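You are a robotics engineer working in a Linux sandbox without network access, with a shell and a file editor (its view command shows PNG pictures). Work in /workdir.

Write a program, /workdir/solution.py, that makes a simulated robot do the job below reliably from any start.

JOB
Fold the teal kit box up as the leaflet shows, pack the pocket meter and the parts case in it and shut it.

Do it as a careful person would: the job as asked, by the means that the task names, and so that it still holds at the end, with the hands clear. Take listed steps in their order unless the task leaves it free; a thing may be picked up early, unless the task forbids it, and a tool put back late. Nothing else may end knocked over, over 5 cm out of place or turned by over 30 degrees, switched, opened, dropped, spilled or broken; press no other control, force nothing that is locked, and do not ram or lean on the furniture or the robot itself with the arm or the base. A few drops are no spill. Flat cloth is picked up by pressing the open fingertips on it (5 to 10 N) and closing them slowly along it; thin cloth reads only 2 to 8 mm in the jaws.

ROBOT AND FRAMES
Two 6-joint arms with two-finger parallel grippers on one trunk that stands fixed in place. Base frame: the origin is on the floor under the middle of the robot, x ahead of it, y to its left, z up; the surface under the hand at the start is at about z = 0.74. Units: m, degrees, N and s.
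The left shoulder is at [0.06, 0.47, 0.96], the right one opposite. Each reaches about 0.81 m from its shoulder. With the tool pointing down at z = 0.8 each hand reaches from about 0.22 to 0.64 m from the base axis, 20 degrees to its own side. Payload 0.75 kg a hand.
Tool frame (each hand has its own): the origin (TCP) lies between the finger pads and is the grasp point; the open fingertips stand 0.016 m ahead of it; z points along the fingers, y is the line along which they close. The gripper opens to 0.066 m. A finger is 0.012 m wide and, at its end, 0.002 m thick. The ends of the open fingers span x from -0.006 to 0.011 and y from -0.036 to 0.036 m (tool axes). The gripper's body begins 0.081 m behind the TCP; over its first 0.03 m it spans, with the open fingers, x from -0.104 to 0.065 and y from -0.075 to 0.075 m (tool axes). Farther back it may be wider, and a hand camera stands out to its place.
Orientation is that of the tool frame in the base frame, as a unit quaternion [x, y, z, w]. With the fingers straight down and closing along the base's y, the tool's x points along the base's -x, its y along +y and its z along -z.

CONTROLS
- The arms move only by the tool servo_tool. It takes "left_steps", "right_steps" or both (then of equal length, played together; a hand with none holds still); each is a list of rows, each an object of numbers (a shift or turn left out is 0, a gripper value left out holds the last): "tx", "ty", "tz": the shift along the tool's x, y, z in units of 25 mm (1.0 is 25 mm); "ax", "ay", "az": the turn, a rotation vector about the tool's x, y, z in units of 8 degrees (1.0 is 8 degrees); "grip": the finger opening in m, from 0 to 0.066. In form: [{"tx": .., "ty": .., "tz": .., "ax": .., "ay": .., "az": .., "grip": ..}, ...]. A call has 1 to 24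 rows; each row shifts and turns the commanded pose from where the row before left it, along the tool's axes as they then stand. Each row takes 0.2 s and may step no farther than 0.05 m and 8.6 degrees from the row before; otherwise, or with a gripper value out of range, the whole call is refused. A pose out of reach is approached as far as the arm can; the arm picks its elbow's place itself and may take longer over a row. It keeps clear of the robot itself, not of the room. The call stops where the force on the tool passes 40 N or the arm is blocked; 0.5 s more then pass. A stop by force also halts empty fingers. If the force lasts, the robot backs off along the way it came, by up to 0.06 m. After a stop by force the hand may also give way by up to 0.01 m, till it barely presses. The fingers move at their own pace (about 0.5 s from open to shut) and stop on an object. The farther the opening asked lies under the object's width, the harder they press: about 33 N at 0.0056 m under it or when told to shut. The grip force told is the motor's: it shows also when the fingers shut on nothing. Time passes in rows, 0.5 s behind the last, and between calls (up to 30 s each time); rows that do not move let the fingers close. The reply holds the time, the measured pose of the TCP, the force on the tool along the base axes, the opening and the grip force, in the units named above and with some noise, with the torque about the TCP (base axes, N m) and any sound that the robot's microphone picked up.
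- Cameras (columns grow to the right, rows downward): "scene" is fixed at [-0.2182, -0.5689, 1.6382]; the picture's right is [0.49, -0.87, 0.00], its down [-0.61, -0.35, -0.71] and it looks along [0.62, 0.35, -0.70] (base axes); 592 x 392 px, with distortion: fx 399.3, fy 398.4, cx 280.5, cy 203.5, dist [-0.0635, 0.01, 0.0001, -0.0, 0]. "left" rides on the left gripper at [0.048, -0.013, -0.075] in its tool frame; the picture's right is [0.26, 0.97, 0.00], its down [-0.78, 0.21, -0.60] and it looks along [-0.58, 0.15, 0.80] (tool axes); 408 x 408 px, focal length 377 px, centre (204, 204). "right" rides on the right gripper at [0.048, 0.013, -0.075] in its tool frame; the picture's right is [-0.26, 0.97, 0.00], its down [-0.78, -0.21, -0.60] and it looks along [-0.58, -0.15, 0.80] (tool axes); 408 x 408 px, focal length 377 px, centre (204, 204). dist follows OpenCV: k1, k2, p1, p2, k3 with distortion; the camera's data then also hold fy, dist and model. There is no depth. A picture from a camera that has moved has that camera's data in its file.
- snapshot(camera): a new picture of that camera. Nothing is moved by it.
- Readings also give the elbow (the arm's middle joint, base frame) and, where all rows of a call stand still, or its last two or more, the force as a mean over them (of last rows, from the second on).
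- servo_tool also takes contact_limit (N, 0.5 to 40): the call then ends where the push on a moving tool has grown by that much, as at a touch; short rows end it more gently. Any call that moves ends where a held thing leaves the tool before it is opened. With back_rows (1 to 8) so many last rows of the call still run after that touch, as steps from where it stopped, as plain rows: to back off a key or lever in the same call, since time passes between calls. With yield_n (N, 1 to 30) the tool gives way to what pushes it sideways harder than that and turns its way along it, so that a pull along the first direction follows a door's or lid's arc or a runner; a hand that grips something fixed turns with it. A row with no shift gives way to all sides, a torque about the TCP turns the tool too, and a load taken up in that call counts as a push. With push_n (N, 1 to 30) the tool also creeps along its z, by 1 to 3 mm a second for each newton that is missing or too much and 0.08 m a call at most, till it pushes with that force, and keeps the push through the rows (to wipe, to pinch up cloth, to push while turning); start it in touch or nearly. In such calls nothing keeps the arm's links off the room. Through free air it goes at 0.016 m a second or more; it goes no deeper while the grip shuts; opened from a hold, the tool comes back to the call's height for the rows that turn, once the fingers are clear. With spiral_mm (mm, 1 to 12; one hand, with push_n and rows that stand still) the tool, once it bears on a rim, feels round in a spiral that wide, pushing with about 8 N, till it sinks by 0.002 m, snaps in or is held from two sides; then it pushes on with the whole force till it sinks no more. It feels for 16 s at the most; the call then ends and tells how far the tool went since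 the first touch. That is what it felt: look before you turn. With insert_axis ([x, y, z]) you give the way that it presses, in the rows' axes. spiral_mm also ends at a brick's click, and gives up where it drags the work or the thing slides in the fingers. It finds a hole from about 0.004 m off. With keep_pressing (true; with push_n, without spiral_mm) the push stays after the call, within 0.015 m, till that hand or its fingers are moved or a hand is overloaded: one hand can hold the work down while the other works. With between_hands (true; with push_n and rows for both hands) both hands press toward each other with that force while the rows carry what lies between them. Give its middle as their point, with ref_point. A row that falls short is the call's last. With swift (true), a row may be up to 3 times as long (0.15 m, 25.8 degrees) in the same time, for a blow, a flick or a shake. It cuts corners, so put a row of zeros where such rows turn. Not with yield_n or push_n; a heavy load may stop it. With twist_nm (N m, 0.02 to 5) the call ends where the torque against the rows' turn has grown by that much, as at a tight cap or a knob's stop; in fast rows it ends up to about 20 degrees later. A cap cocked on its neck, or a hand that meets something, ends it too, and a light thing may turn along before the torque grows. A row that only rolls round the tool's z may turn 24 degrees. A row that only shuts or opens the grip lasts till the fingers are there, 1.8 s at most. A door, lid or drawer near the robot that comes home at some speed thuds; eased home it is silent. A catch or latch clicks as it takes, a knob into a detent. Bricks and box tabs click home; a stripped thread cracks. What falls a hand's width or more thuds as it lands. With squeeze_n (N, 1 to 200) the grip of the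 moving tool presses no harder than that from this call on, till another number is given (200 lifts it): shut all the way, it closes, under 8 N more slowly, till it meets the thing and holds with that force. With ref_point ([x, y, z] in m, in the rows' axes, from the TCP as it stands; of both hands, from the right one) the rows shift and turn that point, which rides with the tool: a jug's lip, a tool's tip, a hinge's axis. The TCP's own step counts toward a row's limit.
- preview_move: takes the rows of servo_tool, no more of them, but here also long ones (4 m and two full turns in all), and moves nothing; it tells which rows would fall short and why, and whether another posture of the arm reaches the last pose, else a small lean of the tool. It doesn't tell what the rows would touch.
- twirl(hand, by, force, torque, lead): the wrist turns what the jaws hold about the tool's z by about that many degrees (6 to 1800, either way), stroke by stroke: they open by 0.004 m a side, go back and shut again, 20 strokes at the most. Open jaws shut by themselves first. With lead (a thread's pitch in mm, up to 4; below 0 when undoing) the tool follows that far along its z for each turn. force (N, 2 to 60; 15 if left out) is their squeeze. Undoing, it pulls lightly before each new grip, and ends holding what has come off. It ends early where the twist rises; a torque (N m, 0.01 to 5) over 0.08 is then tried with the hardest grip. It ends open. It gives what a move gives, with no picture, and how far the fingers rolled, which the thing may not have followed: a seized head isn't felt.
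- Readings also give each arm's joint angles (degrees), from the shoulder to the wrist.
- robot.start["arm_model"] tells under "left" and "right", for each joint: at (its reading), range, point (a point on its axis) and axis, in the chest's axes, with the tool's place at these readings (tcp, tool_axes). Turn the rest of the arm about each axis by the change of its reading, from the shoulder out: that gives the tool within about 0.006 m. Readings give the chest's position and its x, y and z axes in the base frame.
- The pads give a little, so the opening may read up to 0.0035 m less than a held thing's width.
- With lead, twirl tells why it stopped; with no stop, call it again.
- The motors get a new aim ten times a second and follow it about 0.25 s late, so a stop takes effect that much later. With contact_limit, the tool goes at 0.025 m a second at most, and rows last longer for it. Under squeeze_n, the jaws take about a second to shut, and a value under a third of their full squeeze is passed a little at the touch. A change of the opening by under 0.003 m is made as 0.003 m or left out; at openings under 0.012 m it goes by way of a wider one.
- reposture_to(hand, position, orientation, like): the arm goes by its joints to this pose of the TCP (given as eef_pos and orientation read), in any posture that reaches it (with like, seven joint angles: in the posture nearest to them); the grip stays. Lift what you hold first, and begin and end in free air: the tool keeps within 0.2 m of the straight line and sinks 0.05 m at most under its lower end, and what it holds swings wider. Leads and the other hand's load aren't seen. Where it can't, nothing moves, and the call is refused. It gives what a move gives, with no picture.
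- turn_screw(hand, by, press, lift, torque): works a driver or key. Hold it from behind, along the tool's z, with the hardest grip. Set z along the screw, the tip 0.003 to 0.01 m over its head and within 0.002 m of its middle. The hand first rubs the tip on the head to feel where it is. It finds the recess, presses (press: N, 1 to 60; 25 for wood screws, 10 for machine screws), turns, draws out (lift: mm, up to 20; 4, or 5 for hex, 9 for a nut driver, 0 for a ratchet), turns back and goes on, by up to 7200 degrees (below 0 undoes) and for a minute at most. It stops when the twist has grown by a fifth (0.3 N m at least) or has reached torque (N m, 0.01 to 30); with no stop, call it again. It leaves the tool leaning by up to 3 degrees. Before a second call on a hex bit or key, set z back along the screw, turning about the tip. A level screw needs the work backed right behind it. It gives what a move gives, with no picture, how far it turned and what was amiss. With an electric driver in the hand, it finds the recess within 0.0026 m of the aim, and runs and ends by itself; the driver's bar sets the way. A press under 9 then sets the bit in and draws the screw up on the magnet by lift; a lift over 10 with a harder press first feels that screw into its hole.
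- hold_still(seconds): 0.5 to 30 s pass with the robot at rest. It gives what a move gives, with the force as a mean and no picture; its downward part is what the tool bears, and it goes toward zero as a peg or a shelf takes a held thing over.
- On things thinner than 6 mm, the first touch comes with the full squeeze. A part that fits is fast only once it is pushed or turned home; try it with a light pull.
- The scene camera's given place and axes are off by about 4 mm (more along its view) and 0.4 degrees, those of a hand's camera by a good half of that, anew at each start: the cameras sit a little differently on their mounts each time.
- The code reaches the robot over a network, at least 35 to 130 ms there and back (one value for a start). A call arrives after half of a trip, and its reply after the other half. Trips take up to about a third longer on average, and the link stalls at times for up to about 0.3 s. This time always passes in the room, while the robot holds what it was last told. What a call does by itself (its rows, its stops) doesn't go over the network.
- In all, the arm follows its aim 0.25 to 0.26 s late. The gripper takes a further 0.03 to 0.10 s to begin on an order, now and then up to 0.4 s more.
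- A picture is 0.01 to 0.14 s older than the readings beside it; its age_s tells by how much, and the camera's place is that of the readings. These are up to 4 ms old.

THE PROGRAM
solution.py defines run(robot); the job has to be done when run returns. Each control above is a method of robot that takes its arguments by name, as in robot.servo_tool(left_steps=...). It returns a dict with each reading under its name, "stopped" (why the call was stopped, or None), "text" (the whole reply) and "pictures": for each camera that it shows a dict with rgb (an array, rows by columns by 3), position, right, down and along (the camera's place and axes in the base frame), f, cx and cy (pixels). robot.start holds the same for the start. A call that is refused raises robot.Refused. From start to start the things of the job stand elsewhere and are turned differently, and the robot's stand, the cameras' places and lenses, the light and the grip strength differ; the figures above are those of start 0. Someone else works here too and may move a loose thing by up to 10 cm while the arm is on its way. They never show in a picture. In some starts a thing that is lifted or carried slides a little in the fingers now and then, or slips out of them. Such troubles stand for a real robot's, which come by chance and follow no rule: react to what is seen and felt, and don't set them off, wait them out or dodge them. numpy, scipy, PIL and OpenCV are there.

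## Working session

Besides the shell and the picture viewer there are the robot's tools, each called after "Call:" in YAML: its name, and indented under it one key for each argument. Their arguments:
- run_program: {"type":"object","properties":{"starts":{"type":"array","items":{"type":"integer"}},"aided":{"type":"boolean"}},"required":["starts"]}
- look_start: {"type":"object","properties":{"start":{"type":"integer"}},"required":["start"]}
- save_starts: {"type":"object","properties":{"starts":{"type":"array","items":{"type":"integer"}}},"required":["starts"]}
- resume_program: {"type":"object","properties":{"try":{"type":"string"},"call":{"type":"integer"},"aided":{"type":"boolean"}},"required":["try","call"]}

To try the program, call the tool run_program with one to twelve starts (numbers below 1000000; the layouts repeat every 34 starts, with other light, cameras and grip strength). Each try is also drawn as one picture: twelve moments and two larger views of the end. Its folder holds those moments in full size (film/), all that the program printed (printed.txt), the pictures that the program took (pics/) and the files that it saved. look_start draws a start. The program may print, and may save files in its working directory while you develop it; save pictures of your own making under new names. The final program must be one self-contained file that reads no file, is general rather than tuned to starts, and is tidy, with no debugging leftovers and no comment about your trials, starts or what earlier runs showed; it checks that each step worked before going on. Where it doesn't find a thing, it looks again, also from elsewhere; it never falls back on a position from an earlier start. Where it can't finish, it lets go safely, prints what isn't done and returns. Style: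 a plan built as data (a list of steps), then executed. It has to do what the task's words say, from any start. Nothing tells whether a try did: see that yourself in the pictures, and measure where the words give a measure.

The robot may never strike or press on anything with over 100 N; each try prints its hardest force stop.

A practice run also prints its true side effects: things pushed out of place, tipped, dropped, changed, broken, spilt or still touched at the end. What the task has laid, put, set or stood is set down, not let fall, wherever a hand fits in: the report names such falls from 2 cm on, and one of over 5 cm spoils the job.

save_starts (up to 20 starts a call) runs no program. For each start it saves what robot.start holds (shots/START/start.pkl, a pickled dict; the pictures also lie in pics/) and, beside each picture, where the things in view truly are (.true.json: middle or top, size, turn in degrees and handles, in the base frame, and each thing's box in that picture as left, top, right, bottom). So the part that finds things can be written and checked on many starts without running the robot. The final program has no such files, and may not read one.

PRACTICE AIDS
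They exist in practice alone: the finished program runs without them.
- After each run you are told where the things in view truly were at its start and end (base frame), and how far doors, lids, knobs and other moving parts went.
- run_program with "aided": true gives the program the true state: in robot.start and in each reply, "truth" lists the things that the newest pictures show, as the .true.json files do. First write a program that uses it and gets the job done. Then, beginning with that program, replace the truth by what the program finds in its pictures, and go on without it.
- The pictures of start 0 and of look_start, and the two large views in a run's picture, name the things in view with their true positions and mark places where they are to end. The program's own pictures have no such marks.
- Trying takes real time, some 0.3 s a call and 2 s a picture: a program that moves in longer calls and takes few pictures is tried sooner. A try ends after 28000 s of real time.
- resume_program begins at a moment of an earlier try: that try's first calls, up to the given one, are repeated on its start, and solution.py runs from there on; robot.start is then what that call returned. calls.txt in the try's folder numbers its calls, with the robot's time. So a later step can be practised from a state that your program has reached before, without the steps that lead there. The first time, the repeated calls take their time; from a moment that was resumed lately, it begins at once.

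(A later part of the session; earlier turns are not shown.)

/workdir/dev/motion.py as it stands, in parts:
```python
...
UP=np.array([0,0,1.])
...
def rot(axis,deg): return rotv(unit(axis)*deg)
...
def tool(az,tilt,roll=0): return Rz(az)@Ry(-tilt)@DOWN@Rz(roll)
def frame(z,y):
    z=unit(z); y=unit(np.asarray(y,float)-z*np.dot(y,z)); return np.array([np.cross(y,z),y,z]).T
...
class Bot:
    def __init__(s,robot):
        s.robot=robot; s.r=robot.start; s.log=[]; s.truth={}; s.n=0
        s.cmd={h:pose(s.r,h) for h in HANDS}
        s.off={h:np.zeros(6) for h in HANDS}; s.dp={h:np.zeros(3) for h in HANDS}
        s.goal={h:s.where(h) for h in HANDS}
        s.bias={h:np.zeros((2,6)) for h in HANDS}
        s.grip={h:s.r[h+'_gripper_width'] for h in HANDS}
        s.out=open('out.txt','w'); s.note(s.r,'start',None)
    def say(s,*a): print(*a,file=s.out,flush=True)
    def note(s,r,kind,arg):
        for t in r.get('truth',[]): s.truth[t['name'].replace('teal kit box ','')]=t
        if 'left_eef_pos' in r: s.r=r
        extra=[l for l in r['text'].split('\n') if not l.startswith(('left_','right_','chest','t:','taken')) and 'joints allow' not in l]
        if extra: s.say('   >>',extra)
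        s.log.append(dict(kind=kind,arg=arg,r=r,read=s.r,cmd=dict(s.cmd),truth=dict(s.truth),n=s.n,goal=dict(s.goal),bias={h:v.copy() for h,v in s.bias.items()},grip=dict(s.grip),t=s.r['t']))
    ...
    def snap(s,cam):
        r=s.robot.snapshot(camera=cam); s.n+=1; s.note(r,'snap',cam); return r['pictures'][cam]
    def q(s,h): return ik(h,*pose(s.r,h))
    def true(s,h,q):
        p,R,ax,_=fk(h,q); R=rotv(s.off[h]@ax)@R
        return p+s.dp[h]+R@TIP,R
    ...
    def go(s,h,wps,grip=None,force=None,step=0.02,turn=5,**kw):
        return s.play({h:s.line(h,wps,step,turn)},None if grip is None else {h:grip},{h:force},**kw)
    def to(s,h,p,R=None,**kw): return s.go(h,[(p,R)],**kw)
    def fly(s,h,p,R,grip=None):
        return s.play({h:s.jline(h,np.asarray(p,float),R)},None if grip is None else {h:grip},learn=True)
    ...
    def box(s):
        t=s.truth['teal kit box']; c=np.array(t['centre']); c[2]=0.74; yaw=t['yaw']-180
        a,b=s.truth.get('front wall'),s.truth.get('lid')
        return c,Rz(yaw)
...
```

Call:
resume_program:
  try: "012_start0"
  call: 7
  aided: true

```text
start 0: the program crashed; ended at 14 s after 3 calls; force stops 0; side effects: kit box is still touched; picture: runs/013_start0/film.png
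truly, at the start (base frame, m): teal kit box middle [0.414, -0.004, 0.742], turned 169.0 degrees; pocket meter middle [0.435, 0.295, 0.748], turned 27.0 degrees; teal kit box inside top [0.413, -0.005, 0.743], turned 169.0 degrees; parts case middle [0.573, -0.283, 0.748], turned -154.0 degrees; teal kit box right front ear middle [0.326, 0.128, 0.742], turned to 0.0 degrees (shut 90.0, open 0.0); teal kit box wall top middle [0.44, 0.133, 0.742], turned to 0.0 degrees (shut 90.0, open 0.0); teal kit box inner wall middle [0.445, 0.16, 0.742], turned to 0.0 degrees (shut 90.0, open 0.0); teal kit box front wall middle [0.434, 0.106, 0.742], turned to 0.0 degrees (shut 90.0, open 0.0); teal kit box right side middle [0.304, 0.017, 0.742], turned to -0.0 degrees (shut 90.0, open 0.0); teal kit box left front ear middle [0.544, 0.086, 0.742], turned to 0.0 degrees (shut 90.0, open 0.0); teal kit box right back ear middle [0.284, -0.092, 0.742], turned to -0.0 degrees (shut 90.0, open 0.0); teal kit box left side middle [0.523, -0.025, 0.742], turned to -0.0 degrees (shut 90.0, open 0.0); parts holder middle [0.58, -0.86, 0.75], turned -90.0 degrees; teal kit box back wall middle [0.393, -0.113, 0.742], turned to -0.1 degrees (shut 90.0, open 0.0); orange pulley middle [0.351, 0.475, 0.762], turned 180.0 degrees; box leaflet middle [0.68, 0.042, 0.873], turned -101.0 degrees
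truly, at the end (base frame, m): teal kit box middle [0.414, -0.004, 0.741], turned 169.0 degrees; pocket meter middle [0.435, 0.295, 0.748], turned 27.0 degrees; teal kit box inside top [0.414, -0.006, 0.743], turned 169.0 degrees; parts case middle [0.573, -0.283, 0.748], turned -154.0 degrees; teal kit box right side middle [0.305, 0.017, 0.744], turned to 6.7 degrees (shut 90.0, open 0.0); teal kit box right front ear middle [0.326, 0.127, 0.744], turned to 0.0 degrees (shut 90.0, open 0.0); teal kit box right back ear middle [0.284, -0.092, 0.744], turned to 0.0 degrees (shut 90.0, open 0.0); teal kit box front wall middle [0.435, 0.105, 0.742], turned to 0.0 degrees (shut 90.0, open 0.0); teal kit box back wall middle [0.393, -0.113, 0.741], turned to 0.0 degrees (shut 90.0, open 0.0); teal kit box wall top middle [0.44, 0.133, 0.742], turned to 0.0 degrees (shut 90.0, open 0.0); teal kit box inner wall middle [0.445, 0.16, 0.742], turned to -0.0 degrees (shut 90.0, open 0.0); teal kit box left side middle [0.523, -0.025, 0.742], turned to 0.0 degrees (shut 90.0, open 0.0); teal kit box right lid wing middle [0.273, -0.202, 0.742], turned to 0.0 degrees (shut 90.0, open 0.0); teal kit box lid middle [0.373, -0.217, 0.742], turned to -0.0 degrees (shut 90.0, open 0.0); teal kit box left front ear middle [0.544, 0.085, 0.742], turned to 0.0 degrees (shut 90.0, open 0.0); teal kit box lid flap middle [0.354, -0.317, 0.742], turned to -0.0 degrees (shut 90.0, open 0.0)
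truly, parts that move: teal kit box right front ear turns from 90 (shut) to 0 (open) degrees: 0 at the start, 0 to 0 on the way, 0 at the end; teal kit box wall top turns from 90 (shut) to 0 (open) degrees: 0 at the start, 0 to 0 on the way, 0 at the end; teal kit box inner wall turns from 90 (shut) to 0 (open) degrees: 0 at the start, 0 to 0 on the way, -0 at the end; teal kit box front wall turns from 90 (shut) to 0 (open) degrees: 0 at the start, 0 to 0 on the way, 0 at the end; teal kit box right side turns from 90 (shut) to 0 (open) degrees: -0 at the start, -0 to 6.7 on the way, 6.7 at the end; teal kit box left front ear turns from 90 (shut) to 0 (open) degrees: 0 at the start, 0 to 0 on the way, 0 at the end; teal kit box right back ear turns from 90 (shut) to 0 (open) degrees: -0 at the start, -0 to -0 on the way, 0 at the end; teal kit box left side turns from 90 (shut) to 0 (open) degrees: -0 at the start, -0 to -0 on the way, 0 at the end
Traceback (most recent call last):
  File "solution.py", line 181, in run
    try: body(b)
         ~~~~^^^
  File "solution.py", line 196, in body
    b.go('left',[at(-75.5,*geo(th)) for th in ths],force=[0,0,-10],turn=6); b.show('left','rot %d'%ths[-1]); b.say(b.r['left_grip_force'],b.q('left'))
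    ~~~~^^^^^^^^^^^^^^^^^^^^^^^^^^^^^^^^^^^^^^^^^^^^^^^^^^^^^^^^^^^^^^^^^^
  File "solution.py", line 157, in go
    return s.play({h:s.line(h,wps,step,turn)},None if grip is None else {h:grip},{h:force},**kw)
                     ~~~~~~^^^^^^^^^^^^^^^^^
  File "solution.py", line 106, in line
    assert all(q is not None for q in out),'unreachable'
           ~~~^^^^^^^^^^^^^^^^^^^^^^^^^^^^
AssertionError: unreachable
```

```bash
cd /workdir && ./o; ./mont -c 2 'pics/*.png'
```

```text
== /workdir/runs/013_start0
#8 close l tip [-107.3 9.3 2.0] err [-4.0 -0.1 0.8] 0.7d F [-8.8 6.6 19.9] w57.7 | box [0.412, -0.003, 0.741] 169.0 0 
5.4
#9 rot 30 l tip [-101.6 12.7 9.9] err [-0.4 2.5 -4.3] 1.6d F [-12.6 8.2 9.6] w49.5 | box [0.413, -0.004, 0.741] 169.0 0 rs=7
0.0 [-51.3489  53.0248  65.7226 -22.2931  71.7275  53.633 ]
#10 rot 45 l tip [-99.2 11.9 13.7] err [-0.9 1.9 -5.6] 2.0d F [-20.3 11.3 13.2] w49.9 | box [0.414, -0.004, 0.741] 169.0 0 rs=7
0.1 [-48.733   62.8992  48.7441 -27.3283  89.0062  50.2917]Traceback (most recent call last):
  File "/workdir/./mont", line 15, in <module>
    H=max(i.shape[0] for i in ims); W=max(i.shape[1] for i in ims); cols=min(cols,len(ims)); rows=-(-len(ims)//cols)
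ValueError: max() iterable argument is empty
```

```bash
cd /workdir && ./res 009_start0 4 && cat > dev/exp.py <<'EOF'
def body(b):
    c,B=b.box(); W=lambda x,y,z:c+B@np.array([x,y,z])/1000
    X,Y=B[:,0],B[:,1]; h='left'
    u=-X; L=48.9; ax=np.cross(u,UP)
    R0=frame(-UP-Y*0.45,X); corner=R0[:,0]*0.005*(-np.sign(R0[2,0])); corner=R0.T@corner
    P=W(-86.5+12,20,2)
    def at(phi,w,dz=0):
        R=rot(ax,phi)@R0
        return P+UP*dz/1000+rot(ax,phi)@u*w/2000-R@corner,R
    def span(th,phi,d):
        th,phi=np.radians([th,phi]); return (d+L*np.cos(th)+1.5*np.sin(th))*np.cos(phi)+(L*np.sin(th)-1.5*np.cos(th)-1.5)*np.sin(phi)
    def show(t): b.show(h,t); b.say('     grip',b.r[h+'_grip_force'],b.q(h).round())
    F=[0,0,-15]
    b.fly(h,*at(-4,66,25),grip=0.066)
    b.to(h,*at(-4,66,6),step=0.005); show('near')
    b.to(h,*at(-4,66),step=0.005,force=F); show('down')
    th0=0; d=12
    for bite in range(4):
        b.to(h,*at(-3,span(th0,-3,d)),grip=max(span(th0+45,30,d)-8,0)/1000,force=F,squeeze_n=12); show('close')
        w=b.r[h+'_gripper_width']*1000
        b.go(h,[at(p,span(th0+(p+3)*1.25,p,d)) for p in (3,9,15,21,27)],force=F,turn=7); show('rock')
        b.to(h,*at(27,66),grip=0.066,force=F,step=0.01); 
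        b.to(h,*at(-3,66),force=F,turn=7); show('back')
        th0=b.truth['right side']['now']
    b.snap('left'); b.snap('scene')
EOF
cat dev/motion.py dev/exp.py > solution.py
```

```text
/workdir/runs/009_start0 3.8 snap
```

Call:
resume_program:
  try: "009_start0"
  call: 4
  aided: true

```text
start 0: the program ran to its end; ended at 19 s after 10 calls; force stops 1, the hardest at 40 N; side effects: kit box is still touched; picture: runs/014_start0/film.png
truly, at the start (base frame, m): teal kit box middle [0.414, -0.004, 0.742], turned 169.0 degrees; pocket meter middle [0.435, 0.295, 0.748], turned 27.0 degrees; teal kit box inside top [0.413, -0.005, 0.743], turned 169.0 degrees; parts case middle [0.573, -0.283, 0.748], turned -154.0 degrees; teal kit box right front ear middle [0.326, 0.128, 0.742], turned to 0.0 degrees (shut 90.0, open 0.0); teal kit box wall top middle [0.44, 0.133, 0.742], turned to 0.0 degrees (shut 90.0, open 0.0); teal kit box inner wall middle [0.445, 0.16, 0.742], turned to 0.0 degrees (shut 90.0, open 0.0); teal kit box front wall middle [0.434, 0.106, 0.742], turned to 0.0 degrees (shut 90.0, open 0.0); teal kit box right side middle [0.304, 0.017, 0.742], turned to -0.0 degrees (shut 90.0, open 0.0); teal kit box left front ear middle [0.544, 0.086, 0.742], turned to 0.0 degrees (shut 90.0, open 0.0); teal kit box right back ear middle [0.284, -0.092, 0.742], turned to -0.0 degrees (shut 90.0, open 0.0); teal kit box left side middle [0.523, -0.025, 0.742], turned to -0.0 degrees (shut 90.0, open 0.0); parts holder middle [0.58, -0.86, 0.75], turned -90.0 degrees; teal kit box back wall middle [0.393, -0.113, 0.742], turned to -0.1 degrees (shut 90.0, open 0.0); orange pulley middle [0.351, 0.475, 0.762], turned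 180.0 degrees; box leaflet middle [0.68, 0.042, 0.873], turned -101.0 degrees
truly, at the end (base frame, m): teal kit box middle [0.424, -0.008, 0.741], turned 169.0 degrees; pocket meter middle [0.435, 0.295, 0.748], turned 27.0 degrees; teal kit box inside top [0.423, -0.01, 0.743], turned 169.0 degrees; parts case middle [0.573, -0.283, 0.748], turned -154.0 degrees; teal kit box right side middle [0.315, 0.013, 0.748], turned to 14.6 degrees (shut 90.0, open 0.0); teal kit box right front ear middle [0.337, 0.123, 0.748], turned to 0.4 degrees (shut 90.0, open 0.0); teal kit box right back ear middle [0.294, -0.096, 0.748], turned to 0.0 degrees (shut 90.0, open 0.0); teal kit box front wall middle [0.445, 0.101, 0.742], turned to 0.5 degrees (shut 90.0, open 0.0); teal kit box wall top middle [0.45, 0.128, 0.742], turned to 0.0 degrees (shut 90.0, open 0.0); teal kit box back wall middle [0.402, -0.118, 0.742], turned to 0.1 degrees (shut 90.0, open 0.0); teal kit box inner wall middle [0.456, 0.155, 0.742], turned to 0.0 degrees (shut 90.0, open 0.0); teal kit box right lid wing middle [0.282, -0.205, 0.742], turned to 0.0 degrees (shut 90.0, open 0.0); teal kit box lid middle [0.382, -0.222, 0.742], turned to -0.2 degrees (shut 90.0, open 0.0); teal kit box left side middle [0.533, -0.03, 0.742], turned to 0.1 degrees (shut 90.0, open 0.0); teal kit box left front ear middle [0.554, 0.081, 0.742], turned to 0.1 degrees (shut 90.0, open 0.0); teal kit box lid flap middle [0.362, -0.321, 0.742], turned to -0.0 degrees (shut 90.0, open 0.0)
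truly, parts that move: teal kit box right front ear turns from 90 (shut) to 0 (open) degrees: 0 at the start, 0 to 0.4 on the way, 0.4 at the end; teal kit box wall top turns from 90 (shut) to 0 (open) degrees: 0 at the start, 0 to 0 on the way, 0 at the end; teal kit box inner wall turns from 90 (shut) to 0 (open) degrees: 0 at the start, 0 to 0 on the way, 0 at the end; teal kit box front wall turns from 90 (shut) to 0 (open) degrees: 0 at the start, 0 to 0.5 on the way, 0.5 at the end; teal kit box right side turns from 90 (shut) to 0 (open) degrees: -0 at the start, -0.1 to 40.9 on the way, 14.6 at the end; teal kit box left front ear turns from 90 (shut) to 0 (open) degrees: 0 at the start, 0 to 0.1 on the way, 0.1 at the end; teal kit box right back ear turns from 90 (shut) to 0 (open) degrees: -0 at the start, -0 to 0.1 on the way, 0 at the end; teal kit box left side turns from 90 (shut) to 0 (open) degrees: -0 at the start, -0 to 0.1 on the way, 0.1 at the end
```

```bash
cd /workdir && ./o
```

```text
== /workdir/runs/014_start0
#6 near l tip [-105.0 13.2 10.1] err [2.6 -2.3 2.3] 0.6d F [-3.6 1.7 5.6] w65.9 | box [0.414, -0.004, 0.742] 169.0 0 
     grip 0.0 [-55.  37.  99. -31.  28.  71.]
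#7 down l tip [-107.1 17.8 2.8] err [-0.5 2.2 1.0] 0.5d F [0.9 -1.4 21.6] w65.5 | box [0.413, -0.004, 0.742] 169.0 0 
     grip 0.1 [-54.  38.  99. -31.  28.  71.]
#8 close l tip [-109.4 18.4 1.9] err [-5.3 2.8 -0.6] 1.4d F [-9.4 5.3 23.0] w58.5 | box [0.413, -0.004, 0.741] 169.0 0 
     grip 9.8 [-54.  38.  99. -31.  30.  72.]
#9 rock l tip [-103.3 20.0 12.7] err [-3.8 4.5 -4.4] 3.2d F [-19.3 9.9 21.2] w55.8 | box [0.414, -0.004, 0.741] 169.0 0 rs=33
     grip 9.0 [-47.  51.  72. -32.  69.  63.]
#11 back l tip [-114.5 19.8 2.3] err [-1.8 4.4 0.0] 2.1d F [11.5 -7.5 7.8] w65.5 | box [0.419, -0.005, 0.741] 169.0 0 rs=11
     grip 0.0 [-54.  38.  99. -30.  29.  72.]
#12 close l tip [-113.1 20.1 1.9] err [-4.4 4.4 -0.5] 1.2d F [-12.5 13.6 25.4] w53.8 | box [0.418, -0.005, 0.741] 169.0 0 rs=11
     grip 2.4 [-54.  38.  99. -30.  30.  71.]
#13 rock l tip [-107.3 22.1 10.9] err [-3.4 5.6 -5.6] 3.6d F [-18.2 9.2 20.9] w48.8 | box [0.419, -0.006, 0.741] 169.0 0 rs=41
     grip 7.7 [-47.  51.  72. -32.  68.  63.]
   >> ['stops so far: 1, the hardest at 40 N', 'stopped in row 1 (left hand): the force on the tool passed its limit at 40 N (the readings are from after the stop); the commanded pose is now the measured one']
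```

```bash
cd /workdir && ./res 014_start0 11 && cat > dev/exp.py <<'EOF'
def body(b):
    c,B=b.box(); W=lambda x,y,z:c+B@np.array([x,y,z])/1000
    X,Y=B[:,0],B[:,1]; h='left'
    b.to(h,b.goal[h][0]+UP*0.05); 
    Rl=frame(-UP*np.cos(0.22)+X*np.sin(0.22)-Y*0.4,X); w=0.05; o=Rl[:,1]*w/2
    b.to(h,W(-143,50,30)+o,Rl,grip=w)
    Rr=tool(75,38,-60)
    b.fly('right',W(55,-20,25),Rr,grip=0); b.to('right',W(55,-20,3),force=[0,0,-10],step=0.005); b.show('right','hold')
    c,B=b.box(); X,Y=B[:,0],B[:,1]
    def arc(a):
        a=np.radians(a); e=np.array([-np.cos(a),0,np.sin(a)]); n=np.array([-np.sin(a),0,-np.cos(a)])
        E=np.array([-86.5,30,1.5])+e*48.9+n*1.5
        p=E+(Rl[:,2]@B)*9 if a<np.radians(77) else E-e*9
        p[2]=max(p[2],4); return W(*p)+o
    b.to(h,W(-141,30,4)+o,step=0.005); b.show(h,'down')
    last=12
    for top in (45,70,90,110,130):
        b.go(h,[(arc(a),None) for a in range(last,top+1,6)]+[(arc(top),None)],step=0.01); b.show(h,'up %d'%top)
        back=int(top*0.3)
        b.go(h,[(arc(a),None) for a in range(top,back,-8)]+[(arc(back),None)],step=0.01); b.show(h,'back')
        last=back
    for i in range(2):
        b.note(b.robot.hold_still(seconds=10),'hold',None); b.show('left','wait')
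    b.snap('left'); b.snap('scene')
EOF
cat dev/motion.py dev/exp.py > solution.py
```

```text
/workdir/runs/014_start0 14.9 servo
```

Call:
resume_program:
  try: "014_start0"
  call: 11
  aided: true

```text
start 0: the program ran to its end; ended at 75 s after 19 calls; force stops 0; side effects: kit box is still touched; picture: runs/015_start0/film.png
truly, at the start (base frame, m): teal kit box middle [0.414, -0.004, 0.742], turned 169.0 degrees; pocket meter middle [0.435, 0.295, 0.748], turned 27.0 degrees; teal kit box inside top [0.413, -0.005, 0.743], turned 169.0 degrees; parts case middle [0.573, -0.283, 0.748], turned -154.0 degrees; teal kit box right front ear middle [0.326, 0.128, 0.742], turned to 0.0 degrees (shut 90.0, open 0.0); teal kit box wall top middle [0.44, 0.133, 0.742], turned to 0.0 degrees (shut 90.0, open 0.0); teal kit box inner wall middle [0.445, 0.16, 0.742], turned to 0.0 degrees (shut 90.0, open 0.0); teal kit box front wall middle [0.434, 0.106, 0.742], turned to 0.0 degrees (shut 90.0, open 0.0); teal kit box right side middle [0.304, 0.017, 0.742], turned to -0.0 degrees (shut 90.0, open 0.0); teal kit box left front ear middle [0.544, 0.086, 0.742], turned to 0.0 degrees (shut 90.0, open 0.0); teal kit box right back ear middle [0.284, -0.092, 0.742], turned to -0.0 degrees (shut 90.0, open 0.0); teal kit box left side middle [0.523, -0.025, 0.742], turned to -0.0 degrees (shut 90.0, open 0.0); parts holder middle [0.58, -0.86, 0.75], turned -90.0 degrees; teal kit box back wall middle [0.393, -0.113, 0.742], turned to -0.1 degrees (shut 90.0, open 0.0); orange pulley middle [0.351, 0.475, 0.762], turned 180.0 degrees; box leaflet middle [0.68, 0.042, 0.873], turned -101.0 degrees
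truly, at the end (base frame, m): teal kit box middle [0.431, -0.003, 0.741], turned 168.0 degrees; pocket meter middle [0.435, 0.295, 0.748], turned 27.0 degrees; teal kit box inside top [0.43, -0.005, 0.743], turned 168.0 degrees; parts case middle [0.573, -0.283, 0.748], turned -154.0 degrees; teal kit box right side middle [0.333, 0.017, 0.762], turned to 57.3 degrees (shut 90.0, open 0.0); teal kit box left side middle [0.54, -0.026, 0.742], turned to 0.5 degrees (shut 90.0, open 0.0); teal kit box right front ear middle [0.357, 0.127, 0.762], turned to 0.4 degrees (shut 90.0, open 0.0); teal kit box back wall middle [0.408, -0.112, 0.741], turned to 0.1 degrees (shut 90.0, open 0.0); teal kit box left back ear middle [0.516, -0.134, 0.742], turned to 0.2 degrees (shut 90.0, open 0.0); teal kit box front wall middle [0.454, 0.106, 0.742], turned to 0.3 degrees (shut 90.0, open 0.0); teal kit box right back ear middle [0.31, -0.091, 0.762], turned to 0.0 degrees (shut 90.0, open 0.0); teal kit box wall top middle [0.46, 0.133, 0.742], turned to 0.0 degrees (shut 90.0, open 0.0); teal kit box left front ear middle [0.563, 0.084, 0.742], turned to 0.2 degrees (shut 90.0, open 0.0); teal kit box inner wall middle [0.465, 0.16, 0.742], turned to -0.0 degrees (shut 90.0, open 0.0); teal kit box lid middle [0.386, -0.216, 0.742], turned to -0.1 degrees (shut 90.0, open 0.0); teal kit box left lid wing middle [0.484, -0.24, 0.742], turned to 0.1 degrees (shut 90.0, open 0.0)
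truly, parts that move: teal kit box right front ear turns from 90 (shut) to 0 (open) degrees: 0 at the start, 0 to 0.4 on the way, 0.4 at the end; teal kit box wall top turns from 90 (shut) to 0 (open) degrees: 0 at the start, 0 to 0 on the way, 0 at the end; teal kit box inner wall turns from 90 (shut) to 0 (open) degrees: 0 at the start, 0 to 0 on the way, -0 at the end; teal kit box front wall turns from 90 (shut) to 0 (open) degrees: 0 at the start, 0 to 0.3 on the way, 0.3 at the end; teal kit box right side turns from 90 (shut) to 0 (open) degrees: -0 at the start, -0.1 to 113.6 on the way, 57.3 at the end; teal kit box left front ear turns from 90 (shut) to 0 (open) degrees: 0 at the start, 0 to 0.3 on the way, 0.2 at the end; teal kit box right back ear turns from 90 (shut) to 0 (open) degrees: -0 at the start, -0 to 0.1 on the way, 0 at the end; teal kit box left side turns from 90 (shut) to 0 (open) degrees: -0 at the start, -0 to 0.5 on the way, 0.5 at the end
```

```bash
cd /workdir && ./o
```

```text
== /workdir/runs/015_start0
#15 hold r tip [52.6 -26.4 3.2] err [-1.0 -3.0 0.2] 1.6d F [-11.2 -14.7 19.5] w0.0 | box [0.421, -0.002, 0.741] 169.0 0 rs=11
#16 down l tip [-117.6 29.1 9.5] err [-0.3 -1.6 0.8] 0.9d F [-6.6 7.3 6.1] w51.5 | box [0.422, -0.001, 0.741] 169.0 0 rs=11
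#17 up 45 l tip [-107.9 29.2 23.2] err [-9.4 2.2 -8.3] 1.9d F [-7.1 3.5 -12.1] w49.5 | box [0.424, -0.001, 0.742] 169.0 0 rs=28
#18 back l tip [-113.1 26.7 9.6] err [-1.0 -1.2 0.9] 0.2d F [2.9 -2.2 4.8] w49.1 | box [0.425, -0.002, 0.741] 169.0 0 rs=12
#19 up 70 l tip [-99.0 29.4 35.1] err [-12.2 -0.5 -8.3] 2.5d F [-19.4 12.0 2.9] w50.3 | box [0.429, -0.005, 0.741] 169.0 0 rs=45
#20 back l tip [-115.4 29.3 14.2] err [0.4 -0.5 0.0] 0.3d F [3.4 -2.6 6.6] w48.8 | box [0.43, -0.005, 0.741] 169.0 0 rs=22
#21 up 90 l tip [-81.0 26.4 44.7] err [-7.8 -4.5 -1.4] 1.0d F [-16.8 8.2 5.1] w49.5 | box [0.43, -0.004, 0.741] 168.0 0 rs=71
#22 back l tip [-114.4 25.0 19.6] err [0.8 -1.6 0.7] 0.5d F [3.1 -3.0 6.2] w48.8 | box [0.431, -0.004, 0.741] 168.0 0 rs=34
#23 up 110 l tip [-66.7 26.7 44.1] err [-6.2 -4.2 -0.1] 1.0d F [-17.3 9.0 5.5] w49.5 | box [0.431, -0.004, 0.741] 168.0 0 rs=89
#24 back l tip [-112.5 25.2 23.4] err [0.2 -1.4 -0.0] 0.1d F [3.6 -2.7 5.4] w48.8 | box [0.431, -0.004, 0.741] 168.0 0 rs=44
#25 up 130 l tip [-52.3 27.2 39.7] err [-4.1 -4.0 2.0] 0.9d F [-12.7 6.5 8.0] w49.1 | box [0.431, -0.004, 0.741] 168.0 0 rs=114
#26 back l tip [-109.6 25.0 28.1] err [0.2 -1.8 0.4] 0.3d F [3.1 -1.6 5.7] w48.8 | box [0.431, -0.004, 0.741] 168.0 0 rs=57
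#26 wait l tip [-111.4 24.9 24.7] err [-1.8 -0.9 -2.9] 0.5d F [-0.2 0.7 4.1] w48.8 | box [0.431, -0.003, 0.741] 168.0 0 rs=57
#26 wait l tip [-112.1 25.4 23.4] err [-2.5 -0.4 -4.2] 0.5d F [-1.1 2.5 2.8] w48.8 | box [0.431, -0.003, 0.741] 168.0 0 rs=57
```

```bash
cd /workdir && ./res 015_start0 25 && cat > dev/exp.py <<'EOF'
def body(b):
    c,B=b.box(); W=lambda x,y,z:c+B@np.array([x,y,z])/1000
    X,Y=B[:,0],B[:,1]; h='left'
    Rl=b.goal[h][1]; w=0.05; o=Rl[:,1]*w/2
    def arc(a,r=38):
        a=np.radians(a); e=np.array([-np.cos(a),0,np.sin(a)]); n=np.array([-np.sin(a),0,-np.cos(a)])
        p=np.array([-86.5,30,1.5])+e*r+n*3
        return W(*p)+o
    last=126
    for top in (145,165,185):
        b.go(h,[(arc(a),None) for a in range(last,top+1,6)]+[(arc(top),None)],step=0.01,force=[0,0,-3]); b.show(h,'up %d'%top)
        back=50
        b.go(h,[(arc(a),None) for a in range(top,back,-8)]+[(arc(back),None)],step=0.01); b.show(h,'back')
        last=back
    b.snap('left'); b.snap('scene')
EOF
cat dev/motion.py dev/exp.py > solution.py
```

```text
/workdir/runs/015_start0 50.5 servo
```

Call:
resume_program:
  try: "015_start0"
  call: 25
  aided: true

```text
start 0: the program ran to its end; ended at 69 s after 5 calls; force stops 1, the hardest at 40 N; side effects: kit box is still touched; kit box right side is still touched; picture: runs/016_start0/film.png
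truly, at the start (base frame, m): teal kit box middle [0.414, -0.004, 0.742], turned 169.0 degrees; pocket meter middle [0.435, 0.295, 0.748], turned 27.0 degrees; teal kit box inside top [0.413, -0.005, 0.743], turned 169.0 degrees; parts case middle [0.573, -0.283, 0.748], turned -154.0 degrees; teal kit box right front ear middle [0.326, 0.128, 0.742], turned to 0.0 degrees (shut 90.0, open 0.0); teal kit box wall top middle [0.44, 0.133, 0.742], turned to 0.0 degrees (shut 90.0, open 0.0); teal kit box inner wall middle [0.445, 0.16, 0.742], turned to 0.0 degrees (shut 90.0, open 0.0); teal kit box front wall middle [0.434, 0.106, 0.742], turned to 0.0 degrees (shut 90.0, open 0.0); teal kit box right side middle [0.304, 0.017, 0.742], turned to -0.0 degrees (shut 90.0, open 0.0); teal kit box left front ear middle [0.544, 0.086, 0.742], turned to 0.0 degrees (shut 90.0, open 0.0); teal kit box right back ear middle [0.284, -0.092, 0.742], turned to -0.0 degrees (shut 90.0, open 0.0); teal kit box left side middle [0.523, -0.025, 0.742], turned to -0.0 degrees (shut 90.0, open 0.0); parts holder middle [0.58, -0.86, 0.75], turned -90.0 degrees; teal kit box back wall middle [0.393, -0.113, 0.742], turned to -0.1 degrees (shut 90.0, open 0.0); orange pulley middle [0.351, 0.475, 0.762], turned 180.0 degrees; box leaflet middle [0.68, 0.042, 0.873], turned -101.0 degrees
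truly, at the end (base frame, m): teal kit box middle [0.439, -0.011, 0.741], turned 169.0 degrees; pocket meter middle [0.435, 0.295, 0.748], turned 27.0 degrees; teal kit box inside top [0.439, -0.012, 0.743], turned 169.0 degrees; parts case middle [0.573, -0.283, 0.748], turned -154.0 degrees; teal kit box right side middle [0.375, 0.002, 0.754], turned to 148.3 degrees (shut 90.0, open 0.0); teal kit box left side middle [0.548, -0.032, 0.742], turned to 0.7 degrees (shut 90.0, open 0.0); teal kit box right front ear middle [0.387, 0.108, 0.769], turned to -36.9 degrees (shut 90.0, open 0.0); teal kit box front wall middle [0.461, 0.098, 0.742], turned to 0.6 degrees (shut 90.0, open 0.0); teal kit box back wall middle [0.418, -0.12, 0.741], turned to 0.0 degrees (shut 90.0, open 0.0); teal kit box left back ear middle [0.526, -0.141, 0.742], turned to 0.6 degrees (shut 90.0, open 0.0); teal kit box wall top middle [0.466, 0.126, 0.742], turned to -0.1 degrees (shut 90.0, open 0.0); teal kit box inner wall middle [0.472, 0.153, 0.742], turned to -0.1 degrees (shut 90.0, open 0.0); teal kit box right back ear middle [0.346, -0.099, 0.768], turned to -36.9 degrees (shut 90.0, open 0.0); teal kit box left front ear middle [0.57, 0.078, 0.742], turned to 0.5 degrees (shut 90.0, open 0.0); teal kit box lid middle [0.397, -0.224, 0.741], turned to -0.0 degrees (shut 90.0, open 0.0); teal kit box left lid wing middle [0.495, -0.247, 0.742], turned to 0.1 degrees (shut 90.0, open 0.0)
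truly, parts that move: teal kit box right front ear turns from 90 (shut) to 0 (open) degrees: 0 at the start, -37.1 to 0.4 on the way, -36.9 at the end; teal kit box wall top turns from 90 (shut) to 0 (open) degrees: 0 at the start, -0.1 to 0 on the way, -0.1 at the end; teal kit box inner wall turns from 90 (shut) to 0 (open) degrees: 0 at the start, -0.1 to 0 on the way, -0.1 at the end; teal kit box front wall turns from 90 (shut) to 0 (open) degrees: 0 at the start, 0 to 0.6 on the way, 0.6 at the end; teal kit box right side turns from 90 (shut) to 0 (open) degrees: -0 at the start, -0 to 148.4 on the way, 148.3 at the end; teal kit box left front ear turns from 90 (shut) to 0 (open) degrees: 0 at the start, 0 to 0.5 on the way, 0.5 at the end; teal kit box right back ear turns from 90 (shut) to 0 (open) degrees: -0 at the start, -37 to 0.1 on the way, -36.9 at the end; teal kit box left side turns from 90 (shut) to 0 (open) degrees: -0 at the start, -0 to 0.7 on the way, 0.7 at the end
```

```bash
cd /workdir && ./o; cat runs/015_start0/calls.txt | tail -7
```

```text
== /workdir/runs/016_start0
#26 up 145 l tip [-39.7 27.0 31.2] err [-7.0 -5.4 0.8] 1.0d F [-17.9 8.7 9.7] w49.5 | box [0.431, -0.004, 0.741] 168.0 0 rbe=-5 rfe=-5 rs=138
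#27 back l tip [-89.4 30.5 33.5] err [-0.7 -1.8 0.1] 0.5d F [7.8 -7.3 -1.5] w48.8 | box [0.431, -0.004, 0.741] 168.0 0 rbe=-1 rfe=-1 rs=71
#28 up 165 l tip [-38.0 31.2 24.5] err [-6.3 -3.0 5.6] 1.1d F [-21.9 15.8 21.0] w50.3 | box [0.436, -0.007, 0.741] 168.0 0 rbe=-27 rfe=-27 rs=147
#29 back l tip [-93.3 31.6 34.1] err [1.0 -2.6 0.7] 0.5d F [7.4 -5.3 -1.8] w48.8 | box [0.436, -0.007, 0.741] 168.0 0 rbe=-14 rfe=-14 rs=80
   >> ['stops so far: 1, the hardest at 40 N', 'stopped in row 23 (left hand): the force on the tool passed its limit at 40 N (the readings are from after the stop); the commanded pose is now the measured one']
24 46.3 s servo_tool
25 50.5 s servo_tool
26 53.7 s servo_tool
27 64.2 s hold_still
28 74.8 s hold_still
29 74.8 s snapshot
30 74.9 s snapshot
```

```bash
cd /workdir && python3 -c "
import cv2,numpy as np,glob
a=cv2.imread(sorted(glob.glob('runs/015_start0/pics/*left.png'))[-1]); b=cv2.imread(sorted(glob.glob('runs/015_start0/pics/*scene.png'))[-1])
c=cv2.imread('runs/016_start0/film.png'); print(c.shape)
b=cv2.resize(b[120:324,100:350],None,fx=3,fy=3,interpolation=cv2.INTER_CUBIC); a=cv2.resize(a,(612,612))
cv2.imwrite('view/a.png',np.hstack([a,b]))"
```

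```text
(1000, 1280, 3)
```

View /workdir/view/a.png

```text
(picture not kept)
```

```bash
cd /workdir && cat > dev/maps.py <<'EOF'
import json,cv2,numpy as np
def R(d):
    c,s=np.cos(np.radians(d)),np.sin(np.radians(d)); return np.array([[c,-s],[s,c]])
half=[(0,189),(81,189),(88,136),(123.5,142.8),(135,124),(135,-121),(123.5,-139.7),(86,-140),(122.9,-187),(122.9,-275.7),(77,-298.7),(65.3,-339.1),(0,-339.1)]
out=np.array(half+[(-x,y) for x,y in half[::-1]])/1000
tiles=[]
for k in range(20):
    T={}
    for cam in ('scene','left','right'):
        for t in json.load(open(f'shots/{k}/pics/000_{cam}.true.json'))['things']: T[t['name']]=t
    im=np.full((260,330,3),255,np.uint8); P=lambda p:np.int32(np.c_[165-np.asarray(p)[:,1]*280,260-(np.asarray(p)[:,0]-0.05)*300])
    cv2.polylines(im,[P([[0.23,-1],[0.23,1]])],0,(0,0,0)); cv2.polylines(im,[P([[0.0,0],[1,0]])],0,(220,220,220))
    for x in (0.4,0.5,0.6): cv2.polylines(im,[P([[x,-1],[x,1]])],0,(220,220,220))
    for n,t in T.items():
        if n=='teal kit box':
            cv2.polylines(im,[P(out@R(t['yaw']-180).T+t['centre'][:2])],1,(140,140,0),2); b=t
        elif 'kit box' not in n and 'size' in t and 'centre' in t:
            s=np.array(t['size'][:2])/2; cv2.polylines(im,[P((np.array([[1,1],[1,-1],[-1,-1],[-1,1]])*s)@R(t['yaw']).T+t['centre'][:2])],1,{'pocket meter':(0,180,220),'parts case':(180,0,160),'box leaflet':(0,0,200)}.get(n,(100,100,100)),1)
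    l=T.get('box leaflet',{}); print(k,b['centre'][:2],b['yaw']-180 if b['yaw']>0 else b['yaw']+180,l.get('centre'),l.get('yaw'),l.get('size'))
    cv2.putText(im,str(k),(4,16),0,0.6,(0,0,0),1); tiles.append(im)
cv2.imwrite('view/b.png',np.vstack([np.hstack(tiles[i:i+4]) for i in range(0,20,4)]))
EOF
python3 dev/maps.py
```

```text
0 [0.414, -0.004] -11.0 [0.68, 0.042, 0.873] -101.0 [0.42, 0.193, 0.265]
1 [0.402, -0.082] 19.0 None None None
2 [0.425, -0.064] -23.0 None None None
3 [0.354, 0.154] 12.0 [0.658, 0.028, 0.873] -101.0 [0.42, 0.193, 0.265]
4 [0.385, 0.005] -27.0 None None None
5 [0.342, -0.006] -17.0 None None None
6 [0.382, -0.028] 11.0 None None None
7 [0.389, 0.043] 20.0 None None None
8 [0.393, 0.009] 25.0 None None None
9 [0.324, 0.048] -27.0 [0.669, -0.015, 0.873] -86.0 [0.42, 0.193, 0.265]
10 [0.385, 0.093] -29.0 None None None
11 [0.493, -0.027] -4.0 None None None
12 [0.454, 0.021] 10.0 None None None
13 [0.476, 0.069] -4.0 None None None
14 [0.425, -0.041] -24.0 None None None
15 [0.398, 0.018] -24.0 None None None
16 [0.446, 0.045] 5.0 None None None
17 [0.337, 0.001] -24.0 None None None
18 [0.413, 0.149] -24.0 None None None
19 [0.424, 0.063] 19.0 None None None
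```

View /workdir/view/b.png

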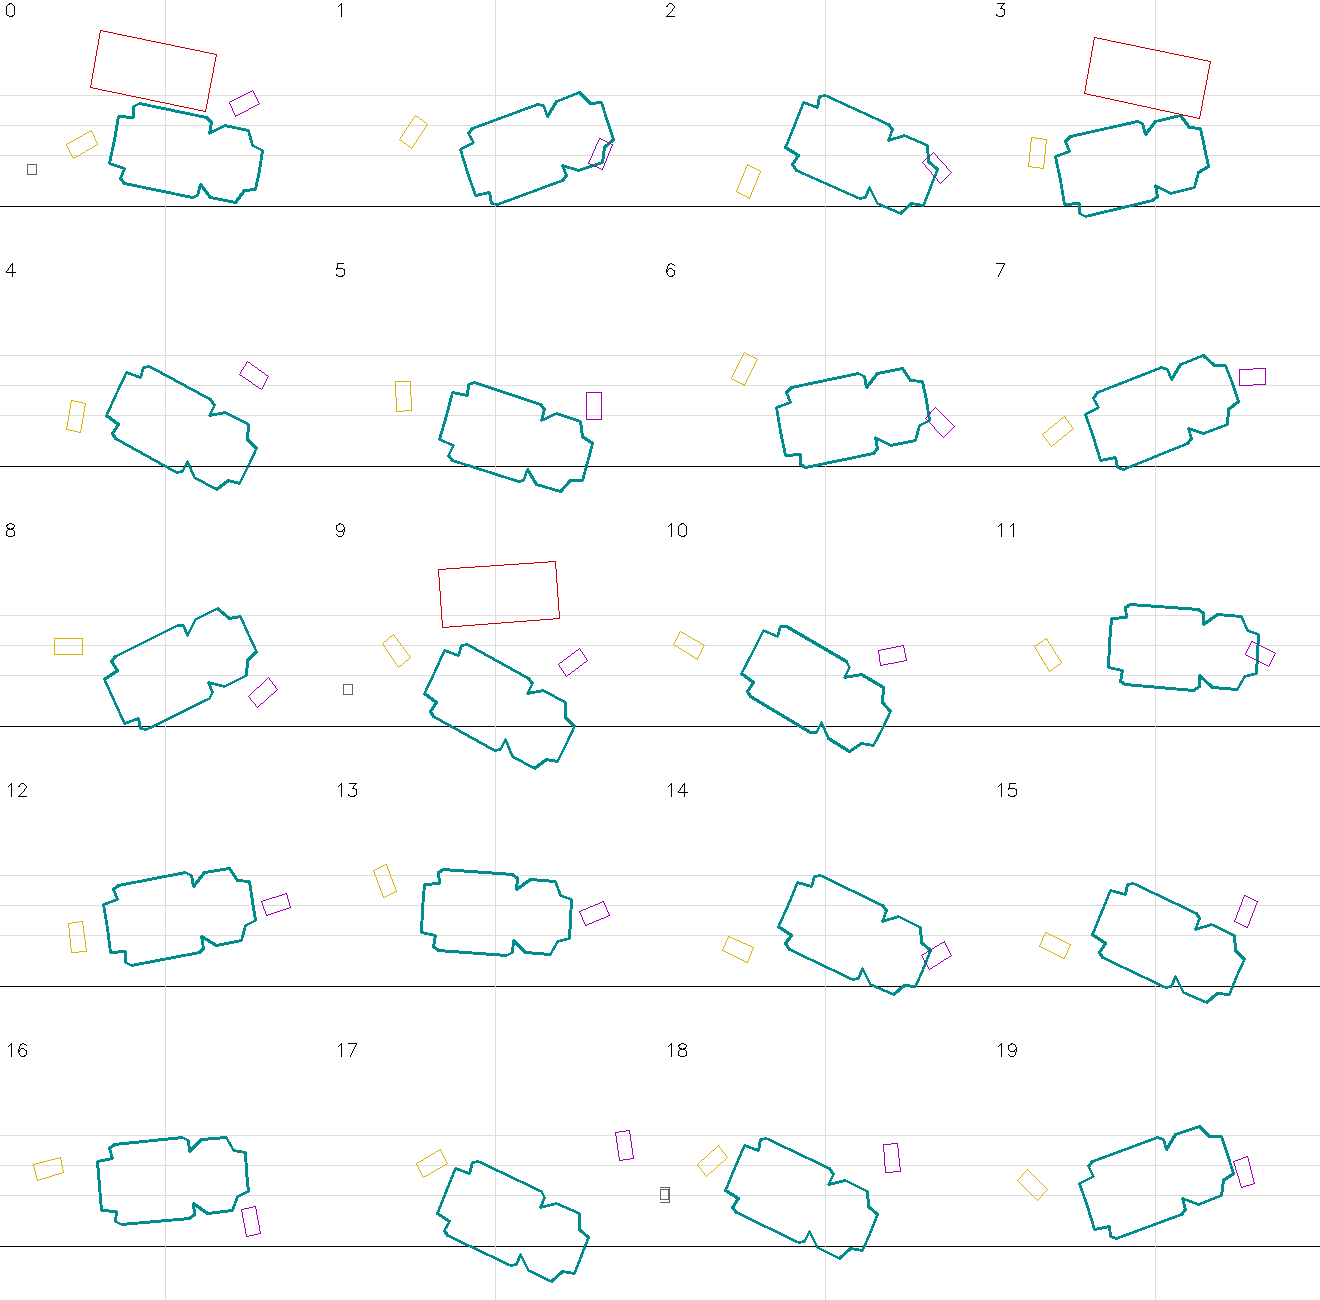

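```bash
cd /workdir && cat > dev/ortho.py <<'EOF'
import pickle,cv2,numpy as np,sys
tiles=[]
for k in range(20):
    p=pickle.load(open(f'shots/{k}/start.pkl','rb'))['pictures']['scene']
    ys,xs=np.meshgrid(np.linspace(0.55,-0.55,330),np.linspace(0.85,0.13,216))
    P=np.stack([xs,ys,np.full_like(xs,0.74)],-1)-p['position']
    u=P@np.array(p['right'])/(P@np.array(p['along'])); v=P@np.array(p['down'])/(P@np.array(p['along'])); r=u*u+v*v; d=p.get('dist',[0,0]); s=1+d[0]*r+d[1]*r*r
    im=cv2.remap(np.ascontiguousarray(p['rgb'][...,::-1]),np.float32(u*s*p['f']+p['cx']),np.float32(v*s*p.get('fy',p['f'])+p['cy']),cv2.INTER_LINEAR)
    for x in (0.23,0.55): y=int((0.85-x)*300); im[y,::4]=(0,0,255)
    cv2.putText(im,str(k),(4,16),0,0.6,(0,255,255),2); tiles.append(im)
cv2.imwrite('view/b.png',np.vstack([np.hstack(tiles[i:i+4]) for i in range(0,20,4)]))
EOF
python3 dev/ortho.py
```

```text
(no output)
```

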